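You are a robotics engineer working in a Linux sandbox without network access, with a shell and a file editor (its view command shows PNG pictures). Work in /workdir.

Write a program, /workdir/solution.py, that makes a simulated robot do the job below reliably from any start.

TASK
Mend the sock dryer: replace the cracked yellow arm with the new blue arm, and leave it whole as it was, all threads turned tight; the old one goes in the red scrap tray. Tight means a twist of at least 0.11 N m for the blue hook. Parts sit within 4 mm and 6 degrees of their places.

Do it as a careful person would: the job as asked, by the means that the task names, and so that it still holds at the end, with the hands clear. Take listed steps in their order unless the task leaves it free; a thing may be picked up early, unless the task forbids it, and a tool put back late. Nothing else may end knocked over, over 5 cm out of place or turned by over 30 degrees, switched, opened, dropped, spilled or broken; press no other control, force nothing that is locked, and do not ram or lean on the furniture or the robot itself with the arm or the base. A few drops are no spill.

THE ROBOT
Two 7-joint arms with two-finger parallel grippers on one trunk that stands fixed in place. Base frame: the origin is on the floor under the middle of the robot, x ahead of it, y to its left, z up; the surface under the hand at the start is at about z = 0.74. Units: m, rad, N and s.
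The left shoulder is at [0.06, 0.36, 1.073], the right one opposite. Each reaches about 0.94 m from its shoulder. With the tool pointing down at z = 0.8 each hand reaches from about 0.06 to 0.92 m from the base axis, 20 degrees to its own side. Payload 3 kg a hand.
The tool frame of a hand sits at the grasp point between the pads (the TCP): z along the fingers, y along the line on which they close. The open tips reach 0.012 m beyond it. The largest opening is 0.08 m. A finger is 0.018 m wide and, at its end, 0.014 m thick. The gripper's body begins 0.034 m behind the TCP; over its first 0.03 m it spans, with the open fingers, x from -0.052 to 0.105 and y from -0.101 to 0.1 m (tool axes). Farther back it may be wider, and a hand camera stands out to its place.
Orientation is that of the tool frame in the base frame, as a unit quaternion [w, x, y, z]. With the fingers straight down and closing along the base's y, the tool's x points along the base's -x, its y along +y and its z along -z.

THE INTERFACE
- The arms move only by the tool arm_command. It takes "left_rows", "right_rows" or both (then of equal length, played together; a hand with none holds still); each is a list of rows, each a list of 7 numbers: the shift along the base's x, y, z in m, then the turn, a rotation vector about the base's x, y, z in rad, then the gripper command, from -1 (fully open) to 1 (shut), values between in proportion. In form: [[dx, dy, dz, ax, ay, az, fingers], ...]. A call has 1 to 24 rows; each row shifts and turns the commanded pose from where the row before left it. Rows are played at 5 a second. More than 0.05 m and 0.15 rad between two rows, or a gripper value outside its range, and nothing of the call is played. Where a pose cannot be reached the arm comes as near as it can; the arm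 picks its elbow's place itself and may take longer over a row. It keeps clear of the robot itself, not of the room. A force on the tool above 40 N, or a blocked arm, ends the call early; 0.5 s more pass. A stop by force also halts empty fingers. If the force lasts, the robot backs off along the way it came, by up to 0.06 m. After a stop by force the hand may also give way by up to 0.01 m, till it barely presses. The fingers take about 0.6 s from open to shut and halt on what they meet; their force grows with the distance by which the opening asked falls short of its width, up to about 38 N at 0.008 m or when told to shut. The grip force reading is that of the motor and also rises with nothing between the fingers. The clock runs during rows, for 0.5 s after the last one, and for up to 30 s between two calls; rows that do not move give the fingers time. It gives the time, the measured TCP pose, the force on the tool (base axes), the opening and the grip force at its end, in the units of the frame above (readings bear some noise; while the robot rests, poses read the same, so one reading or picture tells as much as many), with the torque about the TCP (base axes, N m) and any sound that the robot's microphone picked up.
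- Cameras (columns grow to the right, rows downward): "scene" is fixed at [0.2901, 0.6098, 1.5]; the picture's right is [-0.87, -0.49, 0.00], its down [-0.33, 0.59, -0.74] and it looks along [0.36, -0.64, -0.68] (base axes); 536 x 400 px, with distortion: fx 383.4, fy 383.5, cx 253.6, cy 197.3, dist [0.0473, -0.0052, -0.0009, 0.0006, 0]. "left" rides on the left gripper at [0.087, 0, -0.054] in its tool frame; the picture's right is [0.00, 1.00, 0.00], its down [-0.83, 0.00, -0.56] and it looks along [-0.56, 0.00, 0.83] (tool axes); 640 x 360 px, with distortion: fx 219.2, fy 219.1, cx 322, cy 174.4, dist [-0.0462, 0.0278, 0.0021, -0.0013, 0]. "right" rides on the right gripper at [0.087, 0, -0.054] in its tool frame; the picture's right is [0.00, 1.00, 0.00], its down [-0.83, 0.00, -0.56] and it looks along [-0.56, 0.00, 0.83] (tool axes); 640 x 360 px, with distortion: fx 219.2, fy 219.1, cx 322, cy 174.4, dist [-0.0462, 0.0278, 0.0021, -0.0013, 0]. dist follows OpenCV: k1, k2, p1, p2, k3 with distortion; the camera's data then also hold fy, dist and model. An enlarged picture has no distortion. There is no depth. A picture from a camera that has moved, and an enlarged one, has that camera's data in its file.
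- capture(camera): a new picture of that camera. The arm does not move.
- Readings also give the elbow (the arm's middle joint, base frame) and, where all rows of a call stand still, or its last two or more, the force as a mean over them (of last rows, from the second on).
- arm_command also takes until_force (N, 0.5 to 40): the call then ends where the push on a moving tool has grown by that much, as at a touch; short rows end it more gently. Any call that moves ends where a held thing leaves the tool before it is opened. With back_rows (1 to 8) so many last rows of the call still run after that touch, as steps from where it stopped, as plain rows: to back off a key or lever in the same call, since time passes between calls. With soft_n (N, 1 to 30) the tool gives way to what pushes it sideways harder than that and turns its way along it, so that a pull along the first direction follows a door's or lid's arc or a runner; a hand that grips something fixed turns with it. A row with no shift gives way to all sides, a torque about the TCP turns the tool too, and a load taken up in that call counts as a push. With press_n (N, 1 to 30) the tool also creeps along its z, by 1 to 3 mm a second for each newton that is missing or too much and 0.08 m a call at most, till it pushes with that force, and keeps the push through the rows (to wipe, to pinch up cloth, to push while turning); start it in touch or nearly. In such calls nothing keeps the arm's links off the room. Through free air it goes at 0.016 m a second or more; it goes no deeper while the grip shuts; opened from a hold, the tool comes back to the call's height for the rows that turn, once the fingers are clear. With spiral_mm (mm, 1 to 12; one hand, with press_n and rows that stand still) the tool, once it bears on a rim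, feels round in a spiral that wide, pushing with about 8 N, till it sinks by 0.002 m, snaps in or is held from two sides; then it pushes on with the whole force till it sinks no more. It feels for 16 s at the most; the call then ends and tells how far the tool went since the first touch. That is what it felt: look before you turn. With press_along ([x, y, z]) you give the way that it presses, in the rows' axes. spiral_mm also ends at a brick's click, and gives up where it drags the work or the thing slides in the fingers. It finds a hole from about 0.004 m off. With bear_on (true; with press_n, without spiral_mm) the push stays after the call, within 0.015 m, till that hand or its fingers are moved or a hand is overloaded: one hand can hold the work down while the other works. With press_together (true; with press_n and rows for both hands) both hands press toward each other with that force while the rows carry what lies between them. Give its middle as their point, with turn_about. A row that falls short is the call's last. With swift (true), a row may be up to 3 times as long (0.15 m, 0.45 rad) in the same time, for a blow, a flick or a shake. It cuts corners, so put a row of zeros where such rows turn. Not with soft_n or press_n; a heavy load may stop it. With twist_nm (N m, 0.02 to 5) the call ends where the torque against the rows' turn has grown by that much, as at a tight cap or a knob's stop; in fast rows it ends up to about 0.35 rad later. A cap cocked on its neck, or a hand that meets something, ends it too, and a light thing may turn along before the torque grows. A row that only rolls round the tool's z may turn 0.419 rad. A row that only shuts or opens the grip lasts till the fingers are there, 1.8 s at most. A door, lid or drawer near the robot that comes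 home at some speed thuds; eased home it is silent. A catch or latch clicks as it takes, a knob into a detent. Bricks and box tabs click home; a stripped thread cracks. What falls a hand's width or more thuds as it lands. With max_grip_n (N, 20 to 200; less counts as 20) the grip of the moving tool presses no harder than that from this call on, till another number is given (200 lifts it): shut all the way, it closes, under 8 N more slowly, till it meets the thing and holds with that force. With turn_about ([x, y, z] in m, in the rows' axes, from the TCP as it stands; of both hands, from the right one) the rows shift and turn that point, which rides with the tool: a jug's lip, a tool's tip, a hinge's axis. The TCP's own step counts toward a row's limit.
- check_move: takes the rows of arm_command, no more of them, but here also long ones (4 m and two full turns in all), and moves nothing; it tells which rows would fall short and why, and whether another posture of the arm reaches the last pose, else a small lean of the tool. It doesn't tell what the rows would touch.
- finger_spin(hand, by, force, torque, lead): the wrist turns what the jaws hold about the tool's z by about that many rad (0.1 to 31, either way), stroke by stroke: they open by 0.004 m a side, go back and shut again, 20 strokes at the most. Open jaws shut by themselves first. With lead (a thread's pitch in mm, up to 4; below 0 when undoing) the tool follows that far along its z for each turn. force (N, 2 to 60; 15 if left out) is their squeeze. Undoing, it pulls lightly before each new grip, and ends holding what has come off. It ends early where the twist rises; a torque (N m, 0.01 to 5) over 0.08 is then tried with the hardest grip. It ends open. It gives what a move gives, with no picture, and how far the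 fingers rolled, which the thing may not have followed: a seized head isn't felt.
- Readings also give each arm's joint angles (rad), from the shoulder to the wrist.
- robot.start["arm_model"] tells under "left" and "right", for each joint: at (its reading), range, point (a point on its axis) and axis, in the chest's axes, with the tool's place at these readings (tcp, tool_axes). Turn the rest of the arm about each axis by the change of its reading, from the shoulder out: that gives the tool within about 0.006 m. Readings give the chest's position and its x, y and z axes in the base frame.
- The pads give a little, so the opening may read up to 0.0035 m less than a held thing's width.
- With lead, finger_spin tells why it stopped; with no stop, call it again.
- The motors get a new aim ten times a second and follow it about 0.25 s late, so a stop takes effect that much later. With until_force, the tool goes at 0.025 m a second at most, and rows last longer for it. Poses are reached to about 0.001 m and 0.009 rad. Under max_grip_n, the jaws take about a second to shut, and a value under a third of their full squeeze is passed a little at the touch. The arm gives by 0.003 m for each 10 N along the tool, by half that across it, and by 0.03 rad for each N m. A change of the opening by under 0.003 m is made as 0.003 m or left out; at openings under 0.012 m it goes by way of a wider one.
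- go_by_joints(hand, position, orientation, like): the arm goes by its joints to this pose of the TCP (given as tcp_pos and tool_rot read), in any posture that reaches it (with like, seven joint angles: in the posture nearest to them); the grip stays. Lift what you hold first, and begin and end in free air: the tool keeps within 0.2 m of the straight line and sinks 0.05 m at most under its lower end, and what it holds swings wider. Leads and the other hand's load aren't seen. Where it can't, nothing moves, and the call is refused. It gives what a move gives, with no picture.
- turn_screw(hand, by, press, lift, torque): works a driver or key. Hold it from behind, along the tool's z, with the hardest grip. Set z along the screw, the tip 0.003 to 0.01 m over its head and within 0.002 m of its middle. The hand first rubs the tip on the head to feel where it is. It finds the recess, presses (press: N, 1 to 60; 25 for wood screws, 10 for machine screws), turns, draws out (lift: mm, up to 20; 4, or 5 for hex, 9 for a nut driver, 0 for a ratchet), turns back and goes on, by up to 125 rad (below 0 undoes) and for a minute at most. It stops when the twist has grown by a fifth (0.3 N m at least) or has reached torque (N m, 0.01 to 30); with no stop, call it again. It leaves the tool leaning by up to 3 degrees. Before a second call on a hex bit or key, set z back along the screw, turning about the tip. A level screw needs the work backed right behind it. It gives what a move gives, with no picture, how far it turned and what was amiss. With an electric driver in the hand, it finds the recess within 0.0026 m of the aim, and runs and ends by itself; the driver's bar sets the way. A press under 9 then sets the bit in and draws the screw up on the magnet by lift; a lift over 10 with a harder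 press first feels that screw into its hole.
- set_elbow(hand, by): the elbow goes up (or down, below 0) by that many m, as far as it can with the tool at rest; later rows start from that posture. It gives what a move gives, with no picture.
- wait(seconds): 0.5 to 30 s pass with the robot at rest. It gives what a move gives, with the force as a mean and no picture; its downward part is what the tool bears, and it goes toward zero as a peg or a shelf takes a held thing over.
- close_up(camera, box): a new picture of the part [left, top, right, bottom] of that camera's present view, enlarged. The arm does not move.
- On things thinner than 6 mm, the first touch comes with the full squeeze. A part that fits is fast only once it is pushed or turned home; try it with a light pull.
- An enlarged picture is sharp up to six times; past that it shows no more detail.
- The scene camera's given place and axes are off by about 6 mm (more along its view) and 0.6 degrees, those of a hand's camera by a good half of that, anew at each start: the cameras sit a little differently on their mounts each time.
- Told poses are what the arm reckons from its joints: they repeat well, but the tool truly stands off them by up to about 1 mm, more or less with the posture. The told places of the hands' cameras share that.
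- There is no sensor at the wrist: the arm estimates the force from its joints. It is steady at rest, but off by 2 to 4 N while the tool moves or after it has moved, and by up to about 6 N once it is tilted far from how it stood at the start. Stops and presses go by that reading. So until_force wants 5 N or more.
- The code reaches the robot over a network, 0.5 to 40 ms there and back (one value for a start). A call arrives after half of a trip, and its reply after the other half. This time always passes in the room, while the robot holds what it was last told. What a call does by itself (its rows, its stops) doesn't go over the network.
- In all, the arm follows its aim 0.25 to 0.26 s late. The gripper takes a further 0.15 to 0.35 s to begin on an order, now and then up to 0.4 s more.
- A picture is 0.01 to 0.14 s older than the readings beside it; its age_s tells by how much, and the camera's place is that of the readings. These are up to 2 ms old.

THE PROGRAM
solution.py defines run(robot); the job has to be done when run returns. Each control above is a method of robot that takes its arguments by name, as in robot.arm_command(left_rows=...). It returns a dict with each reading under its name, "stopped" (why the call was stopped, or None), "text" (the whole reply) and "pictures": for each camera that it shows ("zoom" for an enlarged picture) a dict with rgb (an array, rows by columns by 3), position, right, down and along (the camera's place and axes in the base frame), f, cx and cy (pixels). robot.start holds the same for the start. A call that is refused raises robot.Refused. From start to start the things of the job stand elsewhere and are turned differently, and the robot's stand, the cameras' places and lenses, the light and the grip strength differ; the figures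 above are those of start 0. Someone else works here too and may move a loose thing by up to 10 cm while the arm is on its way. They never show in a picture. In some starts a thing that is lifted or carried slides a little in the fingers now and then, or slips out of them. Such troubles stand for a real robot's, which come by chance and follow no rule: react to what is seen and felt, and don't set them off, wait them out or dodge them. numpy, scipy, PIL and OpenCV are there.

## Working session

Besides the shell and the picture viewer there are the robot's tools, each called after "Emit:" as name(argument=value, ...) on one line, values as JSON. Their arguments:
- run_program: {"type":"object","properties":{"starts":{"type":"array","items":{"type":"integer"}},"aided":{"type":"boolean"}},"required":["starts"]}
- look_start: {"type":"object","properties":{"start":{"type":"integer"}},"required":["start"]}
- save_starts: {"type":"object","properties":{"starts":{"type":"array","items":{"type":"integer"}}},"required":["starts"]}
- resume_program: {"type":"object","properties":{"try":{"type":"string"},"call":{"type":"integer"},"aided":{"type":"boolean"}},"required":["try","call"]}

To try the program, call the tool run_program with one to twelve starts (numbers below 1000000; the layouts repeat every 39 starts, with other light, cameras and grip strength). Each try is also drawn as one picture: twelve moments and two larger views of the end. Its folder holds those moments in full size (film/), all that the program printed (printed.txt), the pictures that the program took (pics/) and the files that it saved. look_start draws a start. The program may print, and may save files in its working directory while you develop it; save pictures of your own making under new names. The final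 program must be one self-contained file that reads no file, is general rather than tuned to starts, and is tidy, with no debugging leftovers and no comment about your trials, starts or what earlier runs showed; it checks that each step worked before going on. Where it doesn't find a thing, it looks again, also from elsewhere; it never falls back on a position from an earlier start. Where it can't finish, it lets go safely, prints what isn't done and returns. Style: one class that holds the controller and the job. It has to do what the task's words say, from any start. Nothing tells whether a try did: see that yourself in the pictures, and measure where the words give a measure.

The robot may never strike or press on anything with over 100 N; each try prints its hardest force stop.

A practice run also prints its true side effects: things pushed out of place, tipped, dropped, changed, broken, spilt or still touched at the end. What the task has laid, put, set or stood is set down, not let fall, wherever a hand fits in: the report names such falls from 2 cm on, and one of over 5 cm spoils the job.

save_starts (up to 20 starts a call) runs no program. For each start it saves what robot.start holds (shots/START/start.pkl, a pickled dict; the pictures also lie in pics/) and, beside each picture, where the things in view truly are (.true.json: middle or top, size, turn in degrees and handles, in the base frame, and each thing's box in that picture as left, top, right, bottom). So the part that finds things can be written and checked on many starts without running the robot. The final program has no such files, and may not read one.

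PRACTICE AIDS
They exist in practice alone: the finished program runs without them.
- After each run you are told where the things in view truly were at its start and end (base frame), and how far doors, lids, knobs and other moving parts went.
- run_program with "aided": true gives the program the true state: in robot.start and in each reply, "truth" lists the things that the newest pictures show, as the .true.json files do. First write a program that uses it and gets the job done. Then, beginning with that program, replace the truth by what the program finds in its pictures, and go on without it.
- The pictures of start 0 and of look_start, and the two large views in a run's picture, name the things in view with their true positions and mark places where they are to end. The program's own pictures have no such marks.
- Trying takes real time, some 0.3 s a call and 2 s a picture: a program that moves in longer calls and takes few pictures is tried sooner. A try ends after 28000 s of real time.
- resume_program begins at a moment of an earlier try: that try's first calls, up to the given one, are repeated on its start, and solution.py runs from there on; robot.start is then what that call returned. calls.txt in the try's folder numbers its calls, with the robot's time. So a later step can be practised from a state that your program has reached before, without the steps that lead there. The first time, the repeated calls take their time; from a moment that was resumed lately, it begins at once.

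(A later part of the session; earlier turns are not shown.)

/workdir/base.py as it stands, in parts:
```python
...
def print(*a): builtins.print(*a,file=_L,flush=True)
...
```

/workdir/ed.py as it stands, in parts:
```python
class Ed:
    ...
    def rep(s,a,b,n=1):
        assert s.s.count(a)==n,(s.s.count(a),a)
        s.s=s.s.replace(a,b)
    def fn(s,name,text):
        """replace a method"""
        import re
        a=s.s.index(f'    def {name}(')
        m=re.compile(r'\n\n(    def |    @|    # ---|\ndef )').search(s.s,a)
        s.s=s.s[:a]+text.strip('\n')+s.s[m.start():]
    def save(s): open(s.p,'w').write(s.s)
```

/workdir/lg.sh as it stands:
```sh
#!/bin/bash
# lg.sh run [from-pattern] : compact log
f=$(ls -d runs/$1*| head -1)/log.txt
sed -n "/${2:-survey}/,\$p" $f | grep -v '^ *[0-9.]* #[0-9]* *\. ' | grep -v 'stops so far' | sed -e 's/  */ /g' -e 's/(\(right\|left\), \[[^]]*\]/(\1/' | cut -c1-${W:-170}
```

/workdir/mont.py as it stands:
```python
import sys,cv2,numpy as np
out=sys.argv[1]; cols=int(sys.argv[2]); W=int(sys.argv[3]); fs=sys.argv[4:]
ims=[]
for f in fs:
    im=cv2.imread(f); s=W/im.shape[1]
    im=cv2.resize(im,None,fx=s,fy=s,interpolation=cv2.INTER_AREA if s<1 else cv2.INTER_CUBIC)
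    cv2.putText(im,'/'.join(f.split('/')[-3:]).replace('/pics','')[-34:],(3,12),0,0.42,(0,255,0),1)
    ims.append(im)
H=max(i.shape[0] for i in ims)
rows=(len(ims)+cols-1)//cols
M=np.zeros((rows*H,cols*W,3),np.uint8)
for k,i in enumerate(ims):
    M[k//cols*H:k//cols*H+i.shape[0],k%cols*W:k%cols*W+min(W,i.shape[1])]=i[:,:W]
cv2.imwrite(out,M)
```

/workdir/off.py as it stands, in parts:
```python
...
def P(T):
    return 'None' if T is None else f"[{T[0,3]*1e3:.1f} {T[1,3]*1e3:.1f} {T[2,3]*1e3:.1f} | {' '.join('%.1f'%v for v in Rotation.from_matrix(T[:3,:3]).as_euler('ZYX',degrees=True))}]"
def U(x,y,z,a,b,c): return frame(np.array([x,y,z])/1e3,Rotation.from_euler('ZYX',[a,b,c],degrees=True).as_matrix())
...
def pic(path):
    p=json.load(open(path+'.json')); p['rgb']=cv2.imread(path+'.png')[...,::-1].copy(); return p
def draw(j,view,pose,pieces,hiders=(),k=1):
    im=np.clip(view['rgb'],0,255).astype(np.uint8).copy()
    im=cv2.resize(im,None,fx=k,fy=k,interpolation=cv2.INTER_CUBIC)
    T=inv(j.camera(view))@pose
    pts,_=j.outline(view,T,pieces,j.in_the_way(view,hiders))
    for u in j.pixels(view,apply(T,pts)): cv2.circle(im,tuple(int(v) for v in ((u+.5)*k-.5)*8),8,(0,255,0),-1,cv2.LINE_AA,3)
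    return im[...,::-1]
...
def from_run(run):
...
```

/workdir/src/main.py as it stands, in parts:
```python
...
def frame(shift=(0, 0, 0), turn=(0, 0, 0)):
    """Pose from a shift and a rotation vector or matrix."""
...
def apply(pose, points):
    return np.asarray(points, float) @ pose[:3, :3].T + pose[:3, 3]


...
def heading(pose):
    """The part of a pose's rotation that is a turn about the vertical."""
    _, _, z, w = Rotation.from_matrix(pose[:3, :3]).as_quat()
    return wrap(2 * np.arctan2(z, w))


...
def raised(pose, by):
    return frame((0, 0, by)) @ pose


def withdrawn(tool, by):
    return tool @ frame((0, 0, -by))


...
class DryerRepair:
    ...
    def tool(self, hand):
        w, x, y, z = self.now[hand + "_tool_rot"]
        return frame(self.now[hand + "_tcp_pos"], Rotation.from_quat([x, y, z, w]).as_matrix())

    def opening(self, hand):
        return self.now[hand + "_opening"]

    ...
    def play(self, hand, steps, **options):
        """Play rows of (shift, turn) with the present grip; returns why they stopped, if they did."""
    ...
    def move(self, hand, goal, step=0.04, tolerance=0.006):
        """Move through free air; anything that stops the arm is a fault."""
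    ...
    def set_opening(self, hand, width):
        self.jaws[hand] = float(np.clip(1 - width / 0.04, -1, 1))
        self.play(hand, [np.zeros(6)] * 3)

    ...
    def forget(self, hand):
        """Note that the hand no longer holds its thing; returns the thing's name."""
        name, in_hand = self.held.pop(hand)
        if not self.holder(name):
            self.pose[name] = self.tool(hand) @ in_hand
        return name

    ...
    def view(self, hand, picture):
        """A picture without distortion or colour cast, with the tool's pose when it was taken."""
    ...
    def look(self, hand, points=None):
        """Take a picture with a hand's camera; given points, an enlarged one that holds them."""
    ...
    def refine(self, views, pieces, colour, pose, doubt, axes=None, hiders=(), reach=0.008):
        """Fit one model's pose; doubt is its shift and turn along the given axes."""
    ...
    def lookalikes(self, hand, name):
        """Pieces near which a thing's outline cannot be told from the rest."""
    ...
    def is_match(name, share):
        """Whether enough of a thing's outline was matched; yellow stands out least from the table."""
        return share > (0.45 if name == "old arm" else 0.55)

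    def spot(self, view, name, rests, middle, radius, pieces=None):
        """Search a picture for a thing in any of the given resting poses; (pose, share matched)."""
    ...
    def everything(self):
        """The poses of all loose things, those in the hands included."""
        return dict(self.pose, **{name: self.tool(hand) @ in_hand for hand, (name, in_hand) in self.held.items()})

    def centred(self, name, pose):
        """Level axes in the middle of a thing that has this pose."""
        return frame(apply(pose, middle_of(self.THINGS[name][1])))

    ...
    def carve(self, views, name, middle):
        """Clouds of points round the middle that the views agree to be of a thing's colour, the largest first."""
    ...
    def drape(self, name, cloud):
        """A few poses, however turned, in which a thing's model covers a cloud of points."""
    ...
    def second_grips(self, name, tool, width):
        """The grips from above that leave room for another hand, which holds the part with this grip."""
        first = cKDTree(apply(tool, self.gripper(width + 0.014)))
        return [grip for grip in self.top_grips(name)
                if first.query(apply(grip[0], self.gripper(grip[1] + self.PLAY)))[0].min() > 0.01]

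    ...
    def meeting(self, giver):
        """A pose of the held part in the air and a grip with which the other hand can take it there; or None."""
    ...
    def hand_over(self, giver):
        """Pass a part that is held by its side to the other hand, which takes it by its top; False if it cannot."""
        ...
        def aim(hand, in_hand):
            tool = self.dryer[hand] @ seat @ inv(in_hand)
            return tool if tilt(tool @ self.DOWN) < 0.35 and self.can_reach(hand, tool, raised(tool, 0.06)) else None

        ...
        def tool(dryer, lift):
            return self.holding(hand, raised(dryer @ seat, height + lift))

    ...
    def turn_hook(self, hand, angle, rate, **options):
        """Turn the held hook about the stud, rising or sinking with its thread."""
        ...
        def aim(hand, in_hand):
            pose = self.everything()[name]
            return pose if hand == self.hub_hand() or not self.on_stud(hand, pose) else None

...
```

View /tmp/m.png

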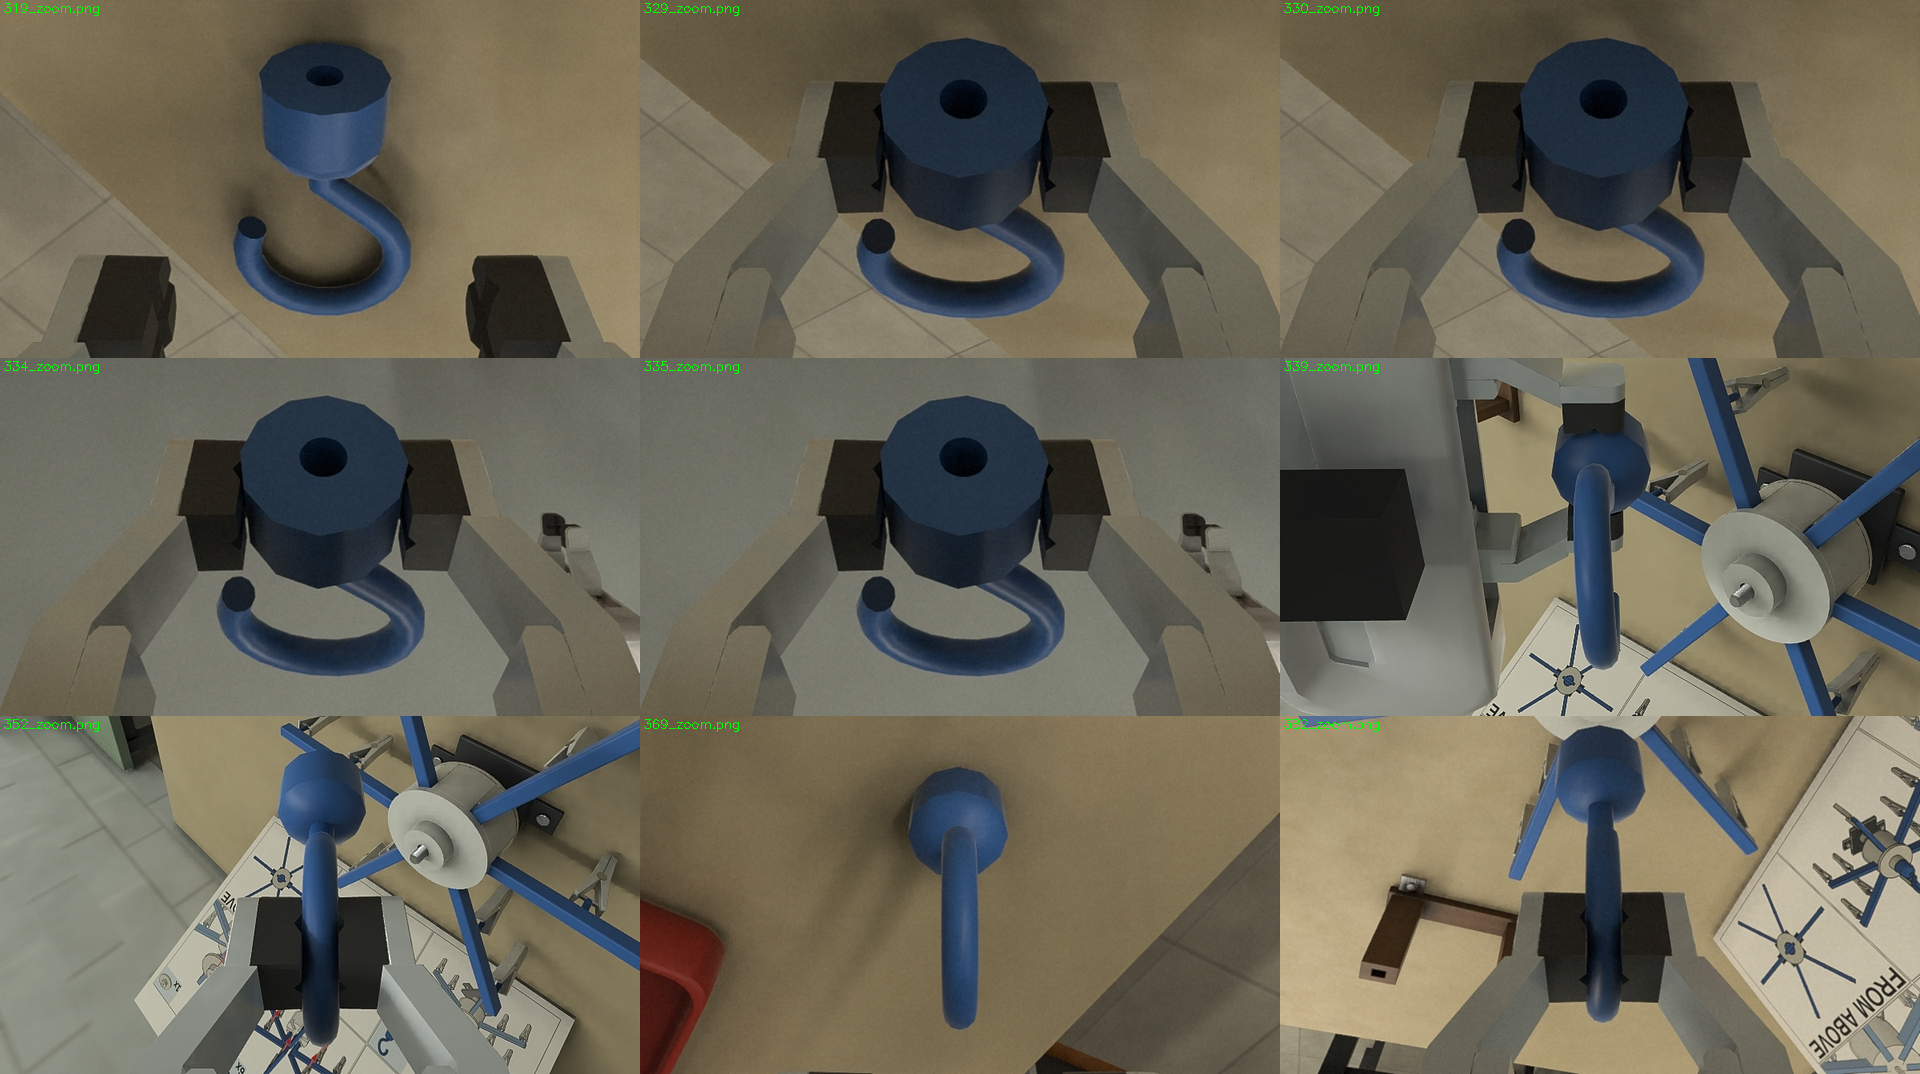

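```bash
cd /workdir && cat > /tmp/h.py <<'E'
from off import *
j=from_run('028_start11')
d='runs/028_start11/pics/'
def V(n,h,op): return dict(j.view(h,pic(d+n)),opening=op)
tv=[(V('319_zoom','right',.0518),U(507.8,-278.2,758.6,140.5,-2.5,-100.7)),
(V('329_zoom','right',.0292),U(507.9,-277.8,773.1,140.3,-2.4,-99.1)),
(V('334_zoom','right',.0292),U(551.3,-52.1,946,0.4,.2,-44)),
(V('352_zoom','left',.0076),U(555.8,-54.5,944.3,5.1,-.6,-44.2)),
(V('369_zoom','right',.03),U(521,132.7,739.9,-59.6,.1,-.1)),
(V('382_zoom','right',.0076),U(676,-40.3,913.1,110.7,-7,.2)),
(V('355_zoom','left',.0076),U(519.8,132.8,876,-59.6,.9,.2)),
(V('313_right','right',.08),U(507.2,-279,757.1,140.4,-2.6,-101.2)),
(V('304_right','right',.08),U(507.2,-279,757.1,140.4,-2.6,-101.2)),
(V('365_right','right',.08),U(521,132.7,739.9,-59.6,.1,-.1)),
]
if __name__=='__main__':
  ims=[]
  for v,T in tv[:6]:
    pose,sh=j.refine([v],j.HOOK,'blue',T,(.003,.003,.003,.05,.05,.05),j.centred('hook',T))
    print(P(pose),sh); ims.append(draw(j,v,pose,j.HOOK))
  cv2.imwrite('/tmp/m.png',np.vstack([np.hstack(ims[:3]),np.hstack(ims[3:])]))
E
./py /tmp/h.py
```

```text
[507.9 -278.5 757.1 | 139.4 1.3 -99.6] 0.9015151515151515
[507.9 -278.0 772.9 | 139.6 1.2 -99.9] 0.7044534412955465
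[551.4 -52.2 946.0 | 2.8 2.8 -44.0] 0.873015873015873
[555.5 -54.4 944.1 | 4.8 -0.4 -44.0] 0.7663551401869159
[521.0 132.6 739.9 | -59.5 0.2 -0.1] 0.8579545454545454
[675.8 -40.1 913.1 | 109.4 -7.7 0.2] 0.7835820895522388
```

View /tmp/m.png

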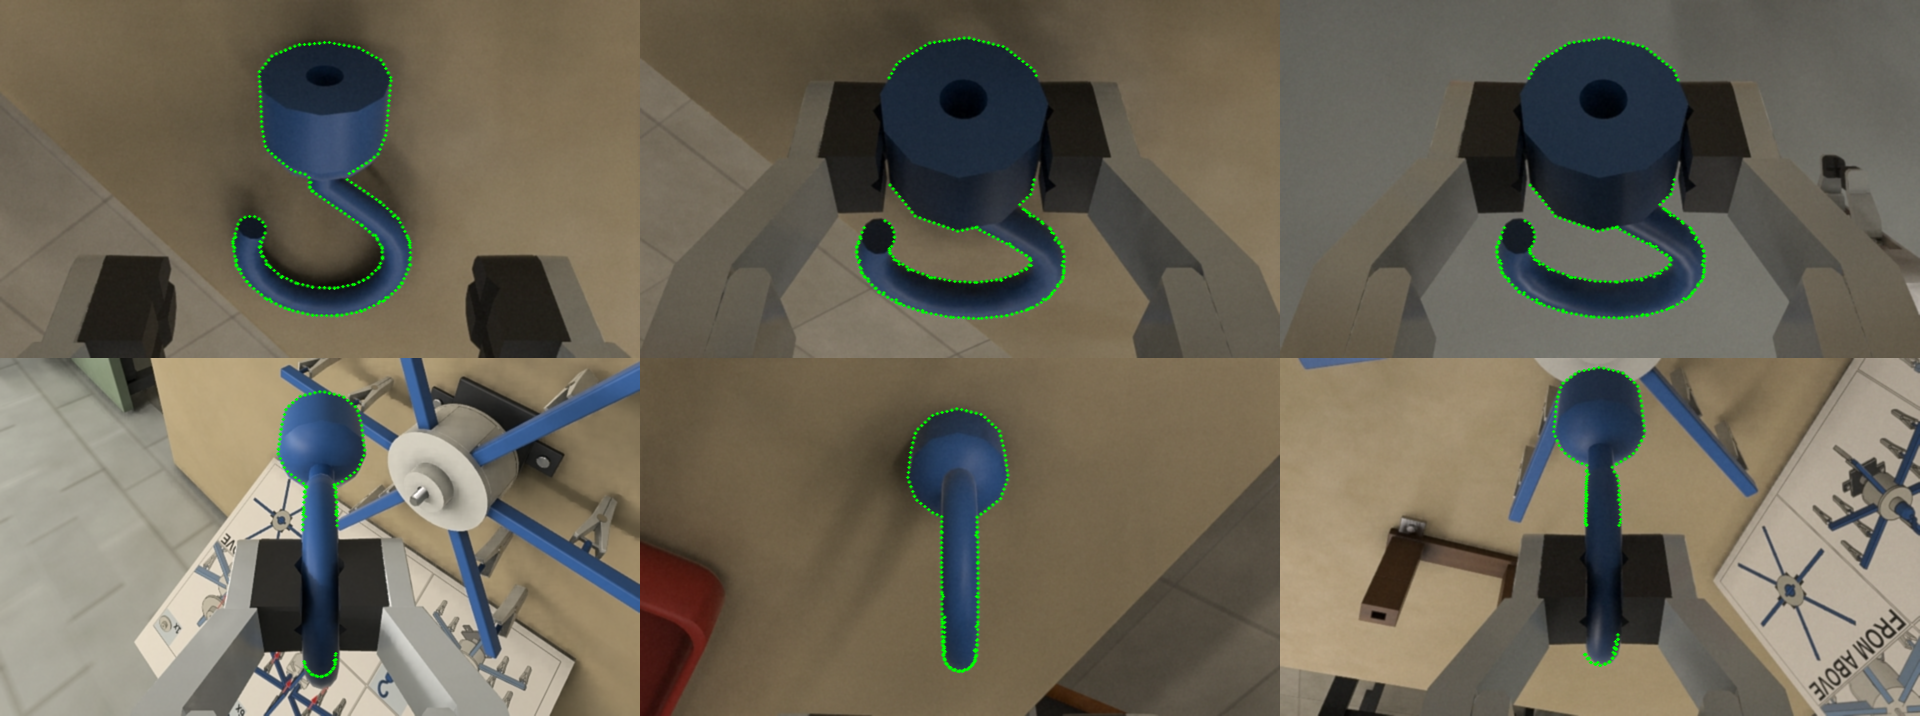

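```bash
cd /workdir && cat > solution.py <<'E'
def run(robot):
    def show(r):
        print(r['time'], r['right_tcp_pos'], r['right_contact_force'], r['right_moment'], r['right_opening'], r['stopped'])
    show(robot.start)
    robot.close_up(camera='right', box=[200,100,440,300])
    r = robot.arm_command(right_rows=[[0,0,0,0,0,0,1]]*3); show(r); print(r['text'])
    robot.close_up(camera='right', box=[200,100,440,300])
    r = robot.arm_command(right_rows=[[0,0,0,0,0,0,1]]*3); show(r)
E
```

```text
(no output)
```

Emit:
resume_program(try="028_start11", call=333, aided=true)

```text
start 11: the program ran to its end; ended at 504 s after 4 calls; force stops 1, the hardest at 40 N; side effects: dryer hook is still touched; picture: runs/029_start11/film.png
truly, at the start (base frame, m): blue arm middle [0.68, -0.145, 0.785], turned -90.0 degrees; blue arm middle [0.762, -0.097, 0.785], turned -30.0 degrees; blue arm middle [0.762, -0.003, 0.785], turned 30.0 degrees; blue arm middle [0.68, 0.045, 0.785], turned 90.0 degrees; blue arm middle [0.673, -0.38, 0.797], turned 0.0 degrees; blue arm middle [0.598, -0.097, 0.785], turned -150.0 degrees; hub lid middle [0.68, -0.05, 0.83], turned -90.0 degrees; blue hook middle [0.68, -0.05, 0.882], turned -90.0 degrees; cracked yellow arm middle [0.598, -0.003, 0.785], turned 150.0 degrees; scrap tray top [0.68, 0.29, 0.744], turned -90.0 degrees
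truly, at the end (base frame, m): blue arm middle [0.68, -0.144, 0.784], turned -90.0 degrees; blue arm middle [0.762, -0.097, 0.784], turned -30.0 degrees; blue arm middle [0.762, -0.003, 0.784], turned 30.0 degrees; blue arm middle [0.68, 0.044, 0.784], turned 90.0 degrees; blue arm middle [0.598, -0.002, 0.785], turned 150.0 degrees; blue arm middle [0.598, -0.097, 0.784], turned -150.0 degrees; hub lid middle [0.68, -0.05, 0.83], turned -9.0 degrees; blue hook middle [0.523, 0.134, 0.783], turned 119.0 degrees; cracked yellow arm middle [0.677, 0.261, 0.749], turned 177.0 degrees; scrap tray top [0.68, 0.29, 0.744], turned -90.0 degrees; red scrap tray middle [0.68, 0.29, 0.755], turned -90.0 degrees
501.5 [0.5271, 0.1236, 0.8142] [2.3, -0.3, 0.9] [0.13, 0.4, 0.14] 0.0299 None
502.6 [0.527, 0.1236, 0.8144] [2.0, -0.1, 1.5] [0.02, 0.51, 0.12] 0.0079 stopped in row 1 (right hand): the force on the tool passed its limit at 40 N (the readings are from after the stop); the commanded pose is now the measured one
time: 502.6
left_tcp_pos: [0.33, 0.36, 1.069]
left_tool_rot: [0.0, 0.0, 1.0, 0.001]
left_contact_force: [0.4, -0.8, -0.5]
left_mean force: [0.39, -0.54, -0.43]
left_moment: [0.11, 0.23, 0.06]
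left_opening: 0.0238
left_gripper_force: 0.0
left_joint angles: [0.0, -0.944, 0.0, 2.852, -0.002, 1.234, 0.002]
left_elbow: [-0.148, 0.36, 1.3251]
right_tcp_pos: [0.527, 0.1236, 0.8144]
right_tool_rot: [0.004, 0.869, -0.494, 0.001]
right_contact_force: [2.0, -0.1, 1.5]
right_mean force: [2.13, -0.46, 2.12]
right_moment: [0.02, 0.51, 0.12]
right_opening: 0.0079
right_gripper_force: 25.4
right_joint angles: [0.658, 0.728, 0.162, 1.7, -0.168, 0.733, -1.203]
right_elbow: [0.2658, -0.1841, 1.255]
right joints allow a turn about the tool's z of: [3.84, -2.793]
chest position: [0.0001, -0.0, 1.0727]
chest axes: [[1.0, 0.0, 0.0], [0.0, 1.0, 0.0], [0.0, 0.0, 1.0]]
stops so far: 1, the hardest at 40 N
stopped in row 1 (right hand): the force on the tool passed its limit at 40 N (the readings are from after the stop); the commanded pose is now the measured one
504.2 [0.5272, 0.1236, 0.8147] [1.7, 0.5, 1.0] [-0.03, 0.32, 0.06] 0.0079 None
```

```bash
cd /workdir && cat > solution.py <<'E'
def run(robot):
    def show(r):
        print(r['time'], r['right_tcp_pos'], r['right_contact_force'], r['right_moment'], r['right_opening'], r['right_gripper_force'], r['stopped'])
    show(robot.start)
    r = robot.arm_command(right_rows=[[0,0,0,0,0,0,1-.013/.04]]*2); show(r)
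    r = robot.arm_command(right_rows=[[0,0,0,0,0,0,1]]*3); show(r)
    robot.close_up(camera='right', box=[200,100,440,300])
    r = robot.arm_command(right_rows=[[0,0,0.01,0,0,0,1]]*4); show(r)
    robot.close_up(camera='right', box=[200,100,440,300])
E
cd runs/029_start11/pics; ls | tail -5; python ../../../mont.py /tmp/m.png 2 640 $(ls *zoom.png | tail -2)
```

```text
378_zoom.json
378_zoom.png
380_zoom.json
380_zoom.png
```

Emit:
resume_program(try="028_start11", call=333, aided=true)

```text
start 11: the program ran to its end; ended at 506 s after 5 calls; force stops 0; side effects: dryer hook is still touched; dryer hook does not stay where it was left; picture: runs/030_start11/film.png
truly, at the start (base frame, m): blue arm middle [0.68, -0.145, 0.785], turned -90.0 degrees; blue arm middle [0.762, -0.097, 0.785], turned -30.0 degrees; blue arm middle [0.762, -0.003, 0.785], turned 30.0 degrees; blue arm middle [0.68, 0.045, 0.785], turned 90.0 degrees; blue arm middle [0.673, -0.38, 0.797], turned 0.0 degrees; blue arm middle [0.598, -0.097, 0.785], turned -150.0 degrees; hub lid middle [0.68, -0.05, 0.83], turned -90.0 degrees; blue hook middle [0.68, -0.05, 0.882], turned -90.0 degrees; cracked yellow arm middle [0.598, -0.003, 0.785], turned 150.0 degrees; scrap tray top [0.68, 0.29, 0.744], turned -90.0 degrees
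truly, at the end (base frame, m): blue arm middle [0.762, -0.003, 0.784], turned 30.0 degrees; blue arm middle [0.68, 0.044, 0.784], turned 90.0 degrees; blue arm middle [0.598, -0.002, 0.785], turned 150.0 degrees; blue arm middle [0.598, -0.097, 0.784], turned -150.0 degrees; blue hook middle [0.522, 0.133, 0.823], turned 120.0 degrees; cracked yellow arm middle [0.677, 0.261, 0.749], turned 177.0 degrees; scrap tray top [0.68, 0.29, 0.744], turned -90.0 degrees; red scrap tray middle [0.68, 0.29, 0.755], turned -90.0 degrees
501.5 [0.5271, 0.1236, 0.8142] [2.3, -0.3, 0.9] [0.13, 0.4, 0.14] 0.0299 0.0 None
502.8 [0.5271, 0.1237, 0.8142] [2.2, -0.2, 1.0] [0.1, 0.39, 0.14] 0.013 0.1 None
504.3 [0.527, 0.1236, 0.8143] [1.7, -0.3, 0.8] [0.19, 0.43, 0.07] 0.0079 25.0 None
505.7 [0.5267, 0.123, 0.8543] [0.7, 0.4, -1.2] [0.03, 0.26, 0.06] 0.0079 25.0 None
```

View /tmp/m.png

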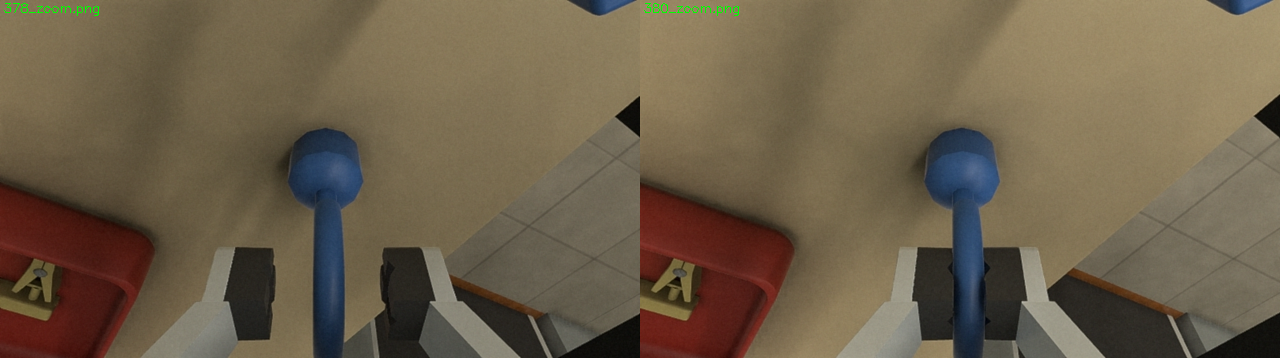

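```bash
cd /workdir && W=200 ./lg.sh 028_start11 '#38[0-9] ' | head -60; cat runs/028_start11/printed.txt; cat ed.py
```

```text
 605.5 #380 < regrip(right, 3.1416) = None tcp [690.0 -53.2 915.4 | 161.4 0.2 0.2] F[1.8, 1.3, 0.9] M[-0.01, 0.32, -0.04] op 0.0079
 610.4 #381 < turn_hook(right, -3.0502, 0.1400) = None tcp [669.5 -47.1 914.5 | -13.4 0.2 -0.3] F[1.0, 1.6, 0.2] M[0.13, 0.19, 0.09] op 0.0079
 617.7 #385 < regrip(right, 3.1416) = None tcp [669.2 -47.0 913.3 | 166.1 0.1 0.1] F[1.3, 3.1, 0.4] M[-0.03, 0.21, -0.02] op 0.0079
 628.5 #387 < turn_hook(right, -3.1416, 0.0700) = None tcp [690.4 -52.5 912.3 | -14.1 0.2 0.3] F[2.0, 6.9, 0.7] M[-0.29, 0.33, -0.06] op 0.0079
 636.5 #391 < regrip(right, 3.1416) = None tcp [691.1 -52.7 913.1 | 165.1 -0.2 -0.1] F[2.0, 1.3, 0.5] M[-0.08, 0.11, -0.03] op 0.0079
 636.5 #392 STOP stopped in row 17 (right hand): the torque grew by the amount asked; the commanded pose is
 641.8 #392 < turn_hook(right, -3.1416, 0.0700) = stopped in row 17 (right hand): the torque grew by the amount asked; the commanded pose is now the measured one tcp [682.0 -61.4 913.3 | 100.6 -0.2 -0
 641.8 #392 > tighten(right)
 642.9 #393 < twist(right) = 0.0600 tcp [682.0 -61.4 913.3 | 100.7 -0.2 -0.4] F[2.4, -0.2, 2.4] M[-0.13, 0.34, 0.06] op 0.0079
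 643.8 #394 < turn_hook(right, -0.0350, 0.0200) = None tcp [681.9 -61.5 913.3 | 99.5 -0.3 -0.7] F[3.0, -0.5, 2.6] M[0.22, 0.43, 0.48] op 0.0079
 645.0 #395 < twist(right) = 0.3100 tcp [681.8 -61.5 913.3 | 99.2 -0.3 -0.7] F[2.9, -0.2, 2.6] M[0.04, 0.35, 0.31] op 0.0079
 645.9 #396 < turn_hook(right, -0.0350, 0.0200) = None tcp [681.5 -61.5 913.3 | 97.3 -0.3 -0.7] F[0.7, 0.2, 2.1] M[0.04, 0.34, 0.39] op 0.0079
 647.0 #397 < twist(right) = 0.3900 tcp [681.5 -61.5 913.3 | 97.2 -0.2 -0.7] F[0.1, -0.1, 2.5] M[0.18, 0.4, 0.39] op 0.0079
 647.9 #398 < turn_hook(right, -0.0350, 0.0200) = None tcp [681.4 -61.4 913.2 | 95.5 -0.3 -0.8] F[-0.1, 0.7, 1.1] M[0.06, 0.11, 0.4] op 0.0079
 649.1 #399 < twist(right) = 0.2600 tcp [681.4 -61.4 913.3 | 95.4 -0.5 -0.7] F[-0.4, 1.2, 1.1] M[-0.19, 0.09, 0.26] op 0.0079
 650.0 #400 < turn_hook(right, -0.0350, 0.0200) = None tcp [681.2 -61.5 913.3 | 93.4 -0.3 -0.8] F[1.7, -0.6, 1.3] M[0.19, 0.13, 0.49] op 0.0079
 651.1 #401 < twist(right) = 0.4700 tcp [681.1 -61.5 913.3 | 93.3 -0.2 -0.7] F[1.9, -1.4, 1.4] M[0.35, 0.19, 0.47] op 0.0079
 652.0 #402 < turn_hook(right, -0.0350, 0.0200) = None tcp [681.0 -61.5 913.3 | 91.6 -0.4 -1.1] F[5.3, 1.3, 1.1] M[-0.06, 0.06, 0.27] op 0.0083
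 653.2 #403 < twist(right) = 0.2600 tcp [680.9 -61.5 913.3 | 91.5 -0.5 -1.0] F[4.7, 1.5, 1.1] M[-0.22, -0.02, 0.26] op 0.0083
 654.1 #404 < turn_hook(right, -0.0350, 0.0200) = None tcp [680.7 -61.9 913.2 | 89.6 -0.6 -1.1] F[5.2, 1.9, 0.6] M[-0.22, -0.03, 0.45] op 0.0083
 655.2 #405 < twist(right) = 0.4900 tcp [680.6 -61.9 913.2 | 89.4 -0.5 -1.1] F[5.0, 1.2, 0.6] M[0.1, 0.08, 0.49] op 0.0083
 656.1 #406 < turn_hook(right, -0.0350, 0.0200) = None tcp [680.5 -61.9 913.3 | 87.4 -0.5 -1.1] F[5.1, 1.0, 0.8] M[-0.1, 0.11, 0.28] op 0.0086
 657.3 #407 < twist(right) = 0.1300 tcp [680.5 -62.0 913.3 | 87.2 -0.5 -1.1] F[5.4, 1.5, 0.8] M[-0.23, 0.2, 0.13] op 0.0086
 657.3 #407 < tighten = False 
 657.3 #408 STOP stopped in row 3 (right hand): the torque grew by the amount asked; the commanded pose is 
 658.4 #408 < turn_hook(right, -1.8589, 0.0700) = stopped in row 3 (right hand): the torque grew by the amount asked; the commanded pose is now the measured one tcp [680.2 -62.3 913.5 | 81.7 -0.4 -1.7
 658.4 #408 > tighten(right)
 659.5 #409 < twist(right) = 0.3100 tcp [680.2 -62.3 913.5 | 81.7 -0.3 -1.8] F[0.1, -0.2, 0.8] M[-0.16, -0.17, 0.31] op 0.0094
 660.4 #410 < turn_hook(right, -0.0350, 0.0200) = None tcp [680.1 -62.4 913.5 | 80.2 -0.4 -1.7] F[2.0, -2.2, 0.8] M[0.11, -0.19, 0.32] op 0.0094
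 661.5 #411 < twist(right) = 0.1400 tcp [680.1 -62.4 913.5 | 80.1 -0.4 -1.7] F[1.7, -2.6, 0.8] M[-0.15, -0.12, 0.14] op 0.0094
 662.5 #412 < turn_hook(right, -0.0350, 0.0200) = None tcp [680.1 -62.5 913.5 | 78.2 -0.5 -1.7] F[1.9, -3.2, 1.0] M[-0.11, -0.03, 0.45] op 0.0101
 663.6 #413 < twist(right) = 0.5200 tcp [680.1 -62.5 913.5 | 78.1 -0.4 -1.7] F[1.7, -3.4, 1.1] M[0.07, -0.04, 0.52] op 0.0101
 666.2 #415 < twist(right) = 0.0900 tcp [679.3 -61.9 913.6 | 77.6 -0.3 -0.9] F[0.3, 1.1, 1.3] M[-0.03, 0.08, 0.09] op 0.0299
 667.8 #416 < tighten = True 
 667.8 #416 > locate(right, hook)
 670.3 #418 TRUTH hub lid [0.68, -0.05, 0.83] -10.0 0
 670.3 #418 TRUTH blue hook [0.68, -0.05, 0.882] -89.0 0
 670.3 #418 < glance() = ([681.1 -50.2 838.9 | 91.4 -0.1 -1.4], 0.9516) 
 670.3 #419 < examine() = ([679.7 -49.8 838.8 | 91.4 -0.1 0.1], 0.9327) 
 670.3 #419 < is_fitted() = True 
 670.3 #419 > withdraw()
 673.4 #420 cpu 11.959415988
Trouble: the hook slipped out of the right hand.
Trouble: the lid slipped out of the right hand.
solution.py:1575: UserWarning: Gimbal lock detected. Setting third angle to zero since it is not possible to uniquely determine all angles.
  if isinstance(x, (tuple, list)): return '(' + ', '.join(F(v) for v in x) + ')' if len(x) < 7 else f'list{len(x)}'
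Trouble: the hook is not where it was.
The dryer is mended and the old arm is in the tray.
class Ed:
    def __init__(s,p='src/main.py'): s.p=p; s.s=open(p).read()
    def rep(s,a,b,n=1):
        assert s.s.count(a)==n,(s.s.count(a),a)
        s.s=s.s.replace(a,b)
    def fn(s,name,text):
        """replace a method"""
        import re
        a=s.s.index(f'    def {name}(')
        m=re.compile(r'\n\n(    def |    @|    # ---|\ndef )').search(s.s,a)
        s.s=s.s[:a]+text.strip('\n')+s.s[m.start():]
    def save(s): open(s.p,'w').write(s.s)
```

```bash
cd /workdir && cp src/main.py src/main_028.py && cat > /tmp/e.py <<'E'
from ed import Ed
e=Ed()
e.fn('examine','''
    def examine(self, hand, name, pose, doubt, axes=None, reach=0.008):
        """Refine a thing's pose in an enlarged picture, more freely if it fits badly; (pose, share matched)."""
        colour, pieces, _ = self.THINGS[name]
        view, others = self.look(hand, apply(pose, np.vstack(pieces))), self.lookalikes(hand, name)
        axes = self.centred(name, pose) if axes is None else axes
        pose, share = self.refine([view], pieces, colour, pose, doubt, axes, others, reach)
        if share < 0.7:
            doubt = np.maximum(doubt, (0.002, 0.002, 0.002, 0.05, 0.05, 0.0 if name == "lid" else 0.05))
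            other, better = self.refine([view], pieces, colour, pose, doubt, axes, others, reach)
            if better > share + 0.12:
                return other, better
        return pose, share
''')
e.rep('''        bias = 0.02 if name == "hook" else 0.25
        if name == "lid" and elsewhere is not None:
            elsewhere[:3, :3] = pose[:3, :3]
''','''        bias = 0.02 if name == "hook" else 0.25
''')
e.fn('recognise','''
    def recognise(self, views, name, middle):
        """The pose of a thing that may lie in any way, from several views; (pose, share matched)."""
        colour, pieces, _ = self.THINGS[name]
        others, corners = self.lookalikes(views[0]["hand"], name), np.vstack(self.pieces(name))
        rolls = {"lid": (0, np.pi), "hook": (0, 1.74, -1.74)}.get(name, (np.pi / 2, -np.pi / 2))
        rests = [raised(rest, -apply(rest, corners)[:, 2].min())
                 for rest in (frame(turn=(roll, 0, 0)) for roll in rolls)]
        guesses = [(self.spot(view, name, [rest], middle, 0.3)[0], 0.02, 0.05) for view in views for rest in rests]
        guesses += [(pose, 0.15, 0) for cloud in self.carve(views, name, middle) for pose in self.drape(name, cloud)]
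        found = [(0.0, None, 0.0)]
        for pose, lean, favour in guesses:
            if pose is not None:
                pose, share = self.refine(views, pieces, colour, pose, (0.005, 0.005, 0.005, lean, lean, 0.15),
                                          self.centred(name, pose), others)
                height = apply(pose, corners)[:, 2].min() - self.table
                if height > -0.008:
                    found.append((share + favour - 0.1 * (height > 0.008), pose, share))
        return max(found, key=lambda item: item[0])[1:]
''')
e.rep('''            if self.is_match(name, share):
                self.pose[name] = pose
                self.lost.discard(name)
''','''            if self.is_match(name, share):
                if name == "lid":
                    pose = pose @ frame(turn=(0, 0, heading(self.pose[name]) - heading(pose)))
                self.pose[name] = pose
                self.lost.discard(name)
''')
e.rep('''        offset, width = grip
        self.set_opening(hand, 0)
''','''        offset, width = grip
        self.set_opening(hand, width + 0.005)
        self.set_opening(hand, 0)
''')
e.rep('def meeting(self, giver):','def meeting(self, giver, aim):')
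e.rep('''        for grip in self.second_grips(name, first, self.width[giver]):
''','''        grips = self.second_grips(name, first, self.width[giver])
        for grip in sorted(grips, key=lambda grip: aim(taker, inv(grip[0])) is None):
''')
e.rep('def hand_over(self, giver):','def hand_over(self, giver, aim):')
e.rep('self.meeting(giver)','self.meeting(giver, aim)')
e.rep('self.hand_over(hand)','self.hand_over(hand, aim)')
e.fn('twist','''
    def twist(self, hand, readings):
        """The torque about the vertical that the resting hand bears, as a mean of so many readings."""
        total = 0.0
        for _ in range(readings):
            self.play(hand, [np.zeros(6)])
            total += self.now[hand + "_moment"][2]
        return total / readings
''')
e.fn('is_pried','''
    def is_pried(self, hand, by=0.0015):
        """Whether the hook levers the jaws apart, which takes about twice the twist that is asked for."""
        return self.opening(hand) > self.width[hand] + by
''')
e.fn('tighten','''
    def tighten(self, hand):
        """Creep on until the hook is tight and, if that takes little more, faces as it did; False if it is loose."""
        twists = []
        for step in range(20):
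            twists.append(self.twist(hand, 1))
            twist, pried = np.mean(twists[-3:]), self.is_pried(hand)
            ahead = heading(inv(self.dryer[hand] @ self.hook_seat) @ self.everything()["hook"])
            if pried or twist > 0.8 or (step > 1 and twist > 0.5 and not 0.0 < ahead < 0.5):
                twist = self.twist(hand, 4)
                self.forget(hand)
                self.set_opening(hand, 0.03)
                self.tight = twist - self.twist(hand, 4) > (0.11 if pried else 0.25)
                self.move(hand, withdrawn(self.tool(hand), 0.05), 0.02)
                return True
            if step >= 7 and np.mean(twists[-5:]) < 0.2 and not self.is_pried(hand, 0.0003):
                break
            self.turn_hook(hand, -0.035, 0.02)
        return False
''')
e.save()
E
./py /tmp/e.py && cat dev.sh && ./dev.sh
```

```text
#!/bin/bash
# usage: dev.sh [DRAW] [extra.py]
{ cat src/main.py; echo; echo "DRAW=${1:-0}"; cat dev.py; [ -n "$2" ] && cat $2; } > solution.py
python3 -c "import ast;ast.parse(open('solution.py').read())"
```

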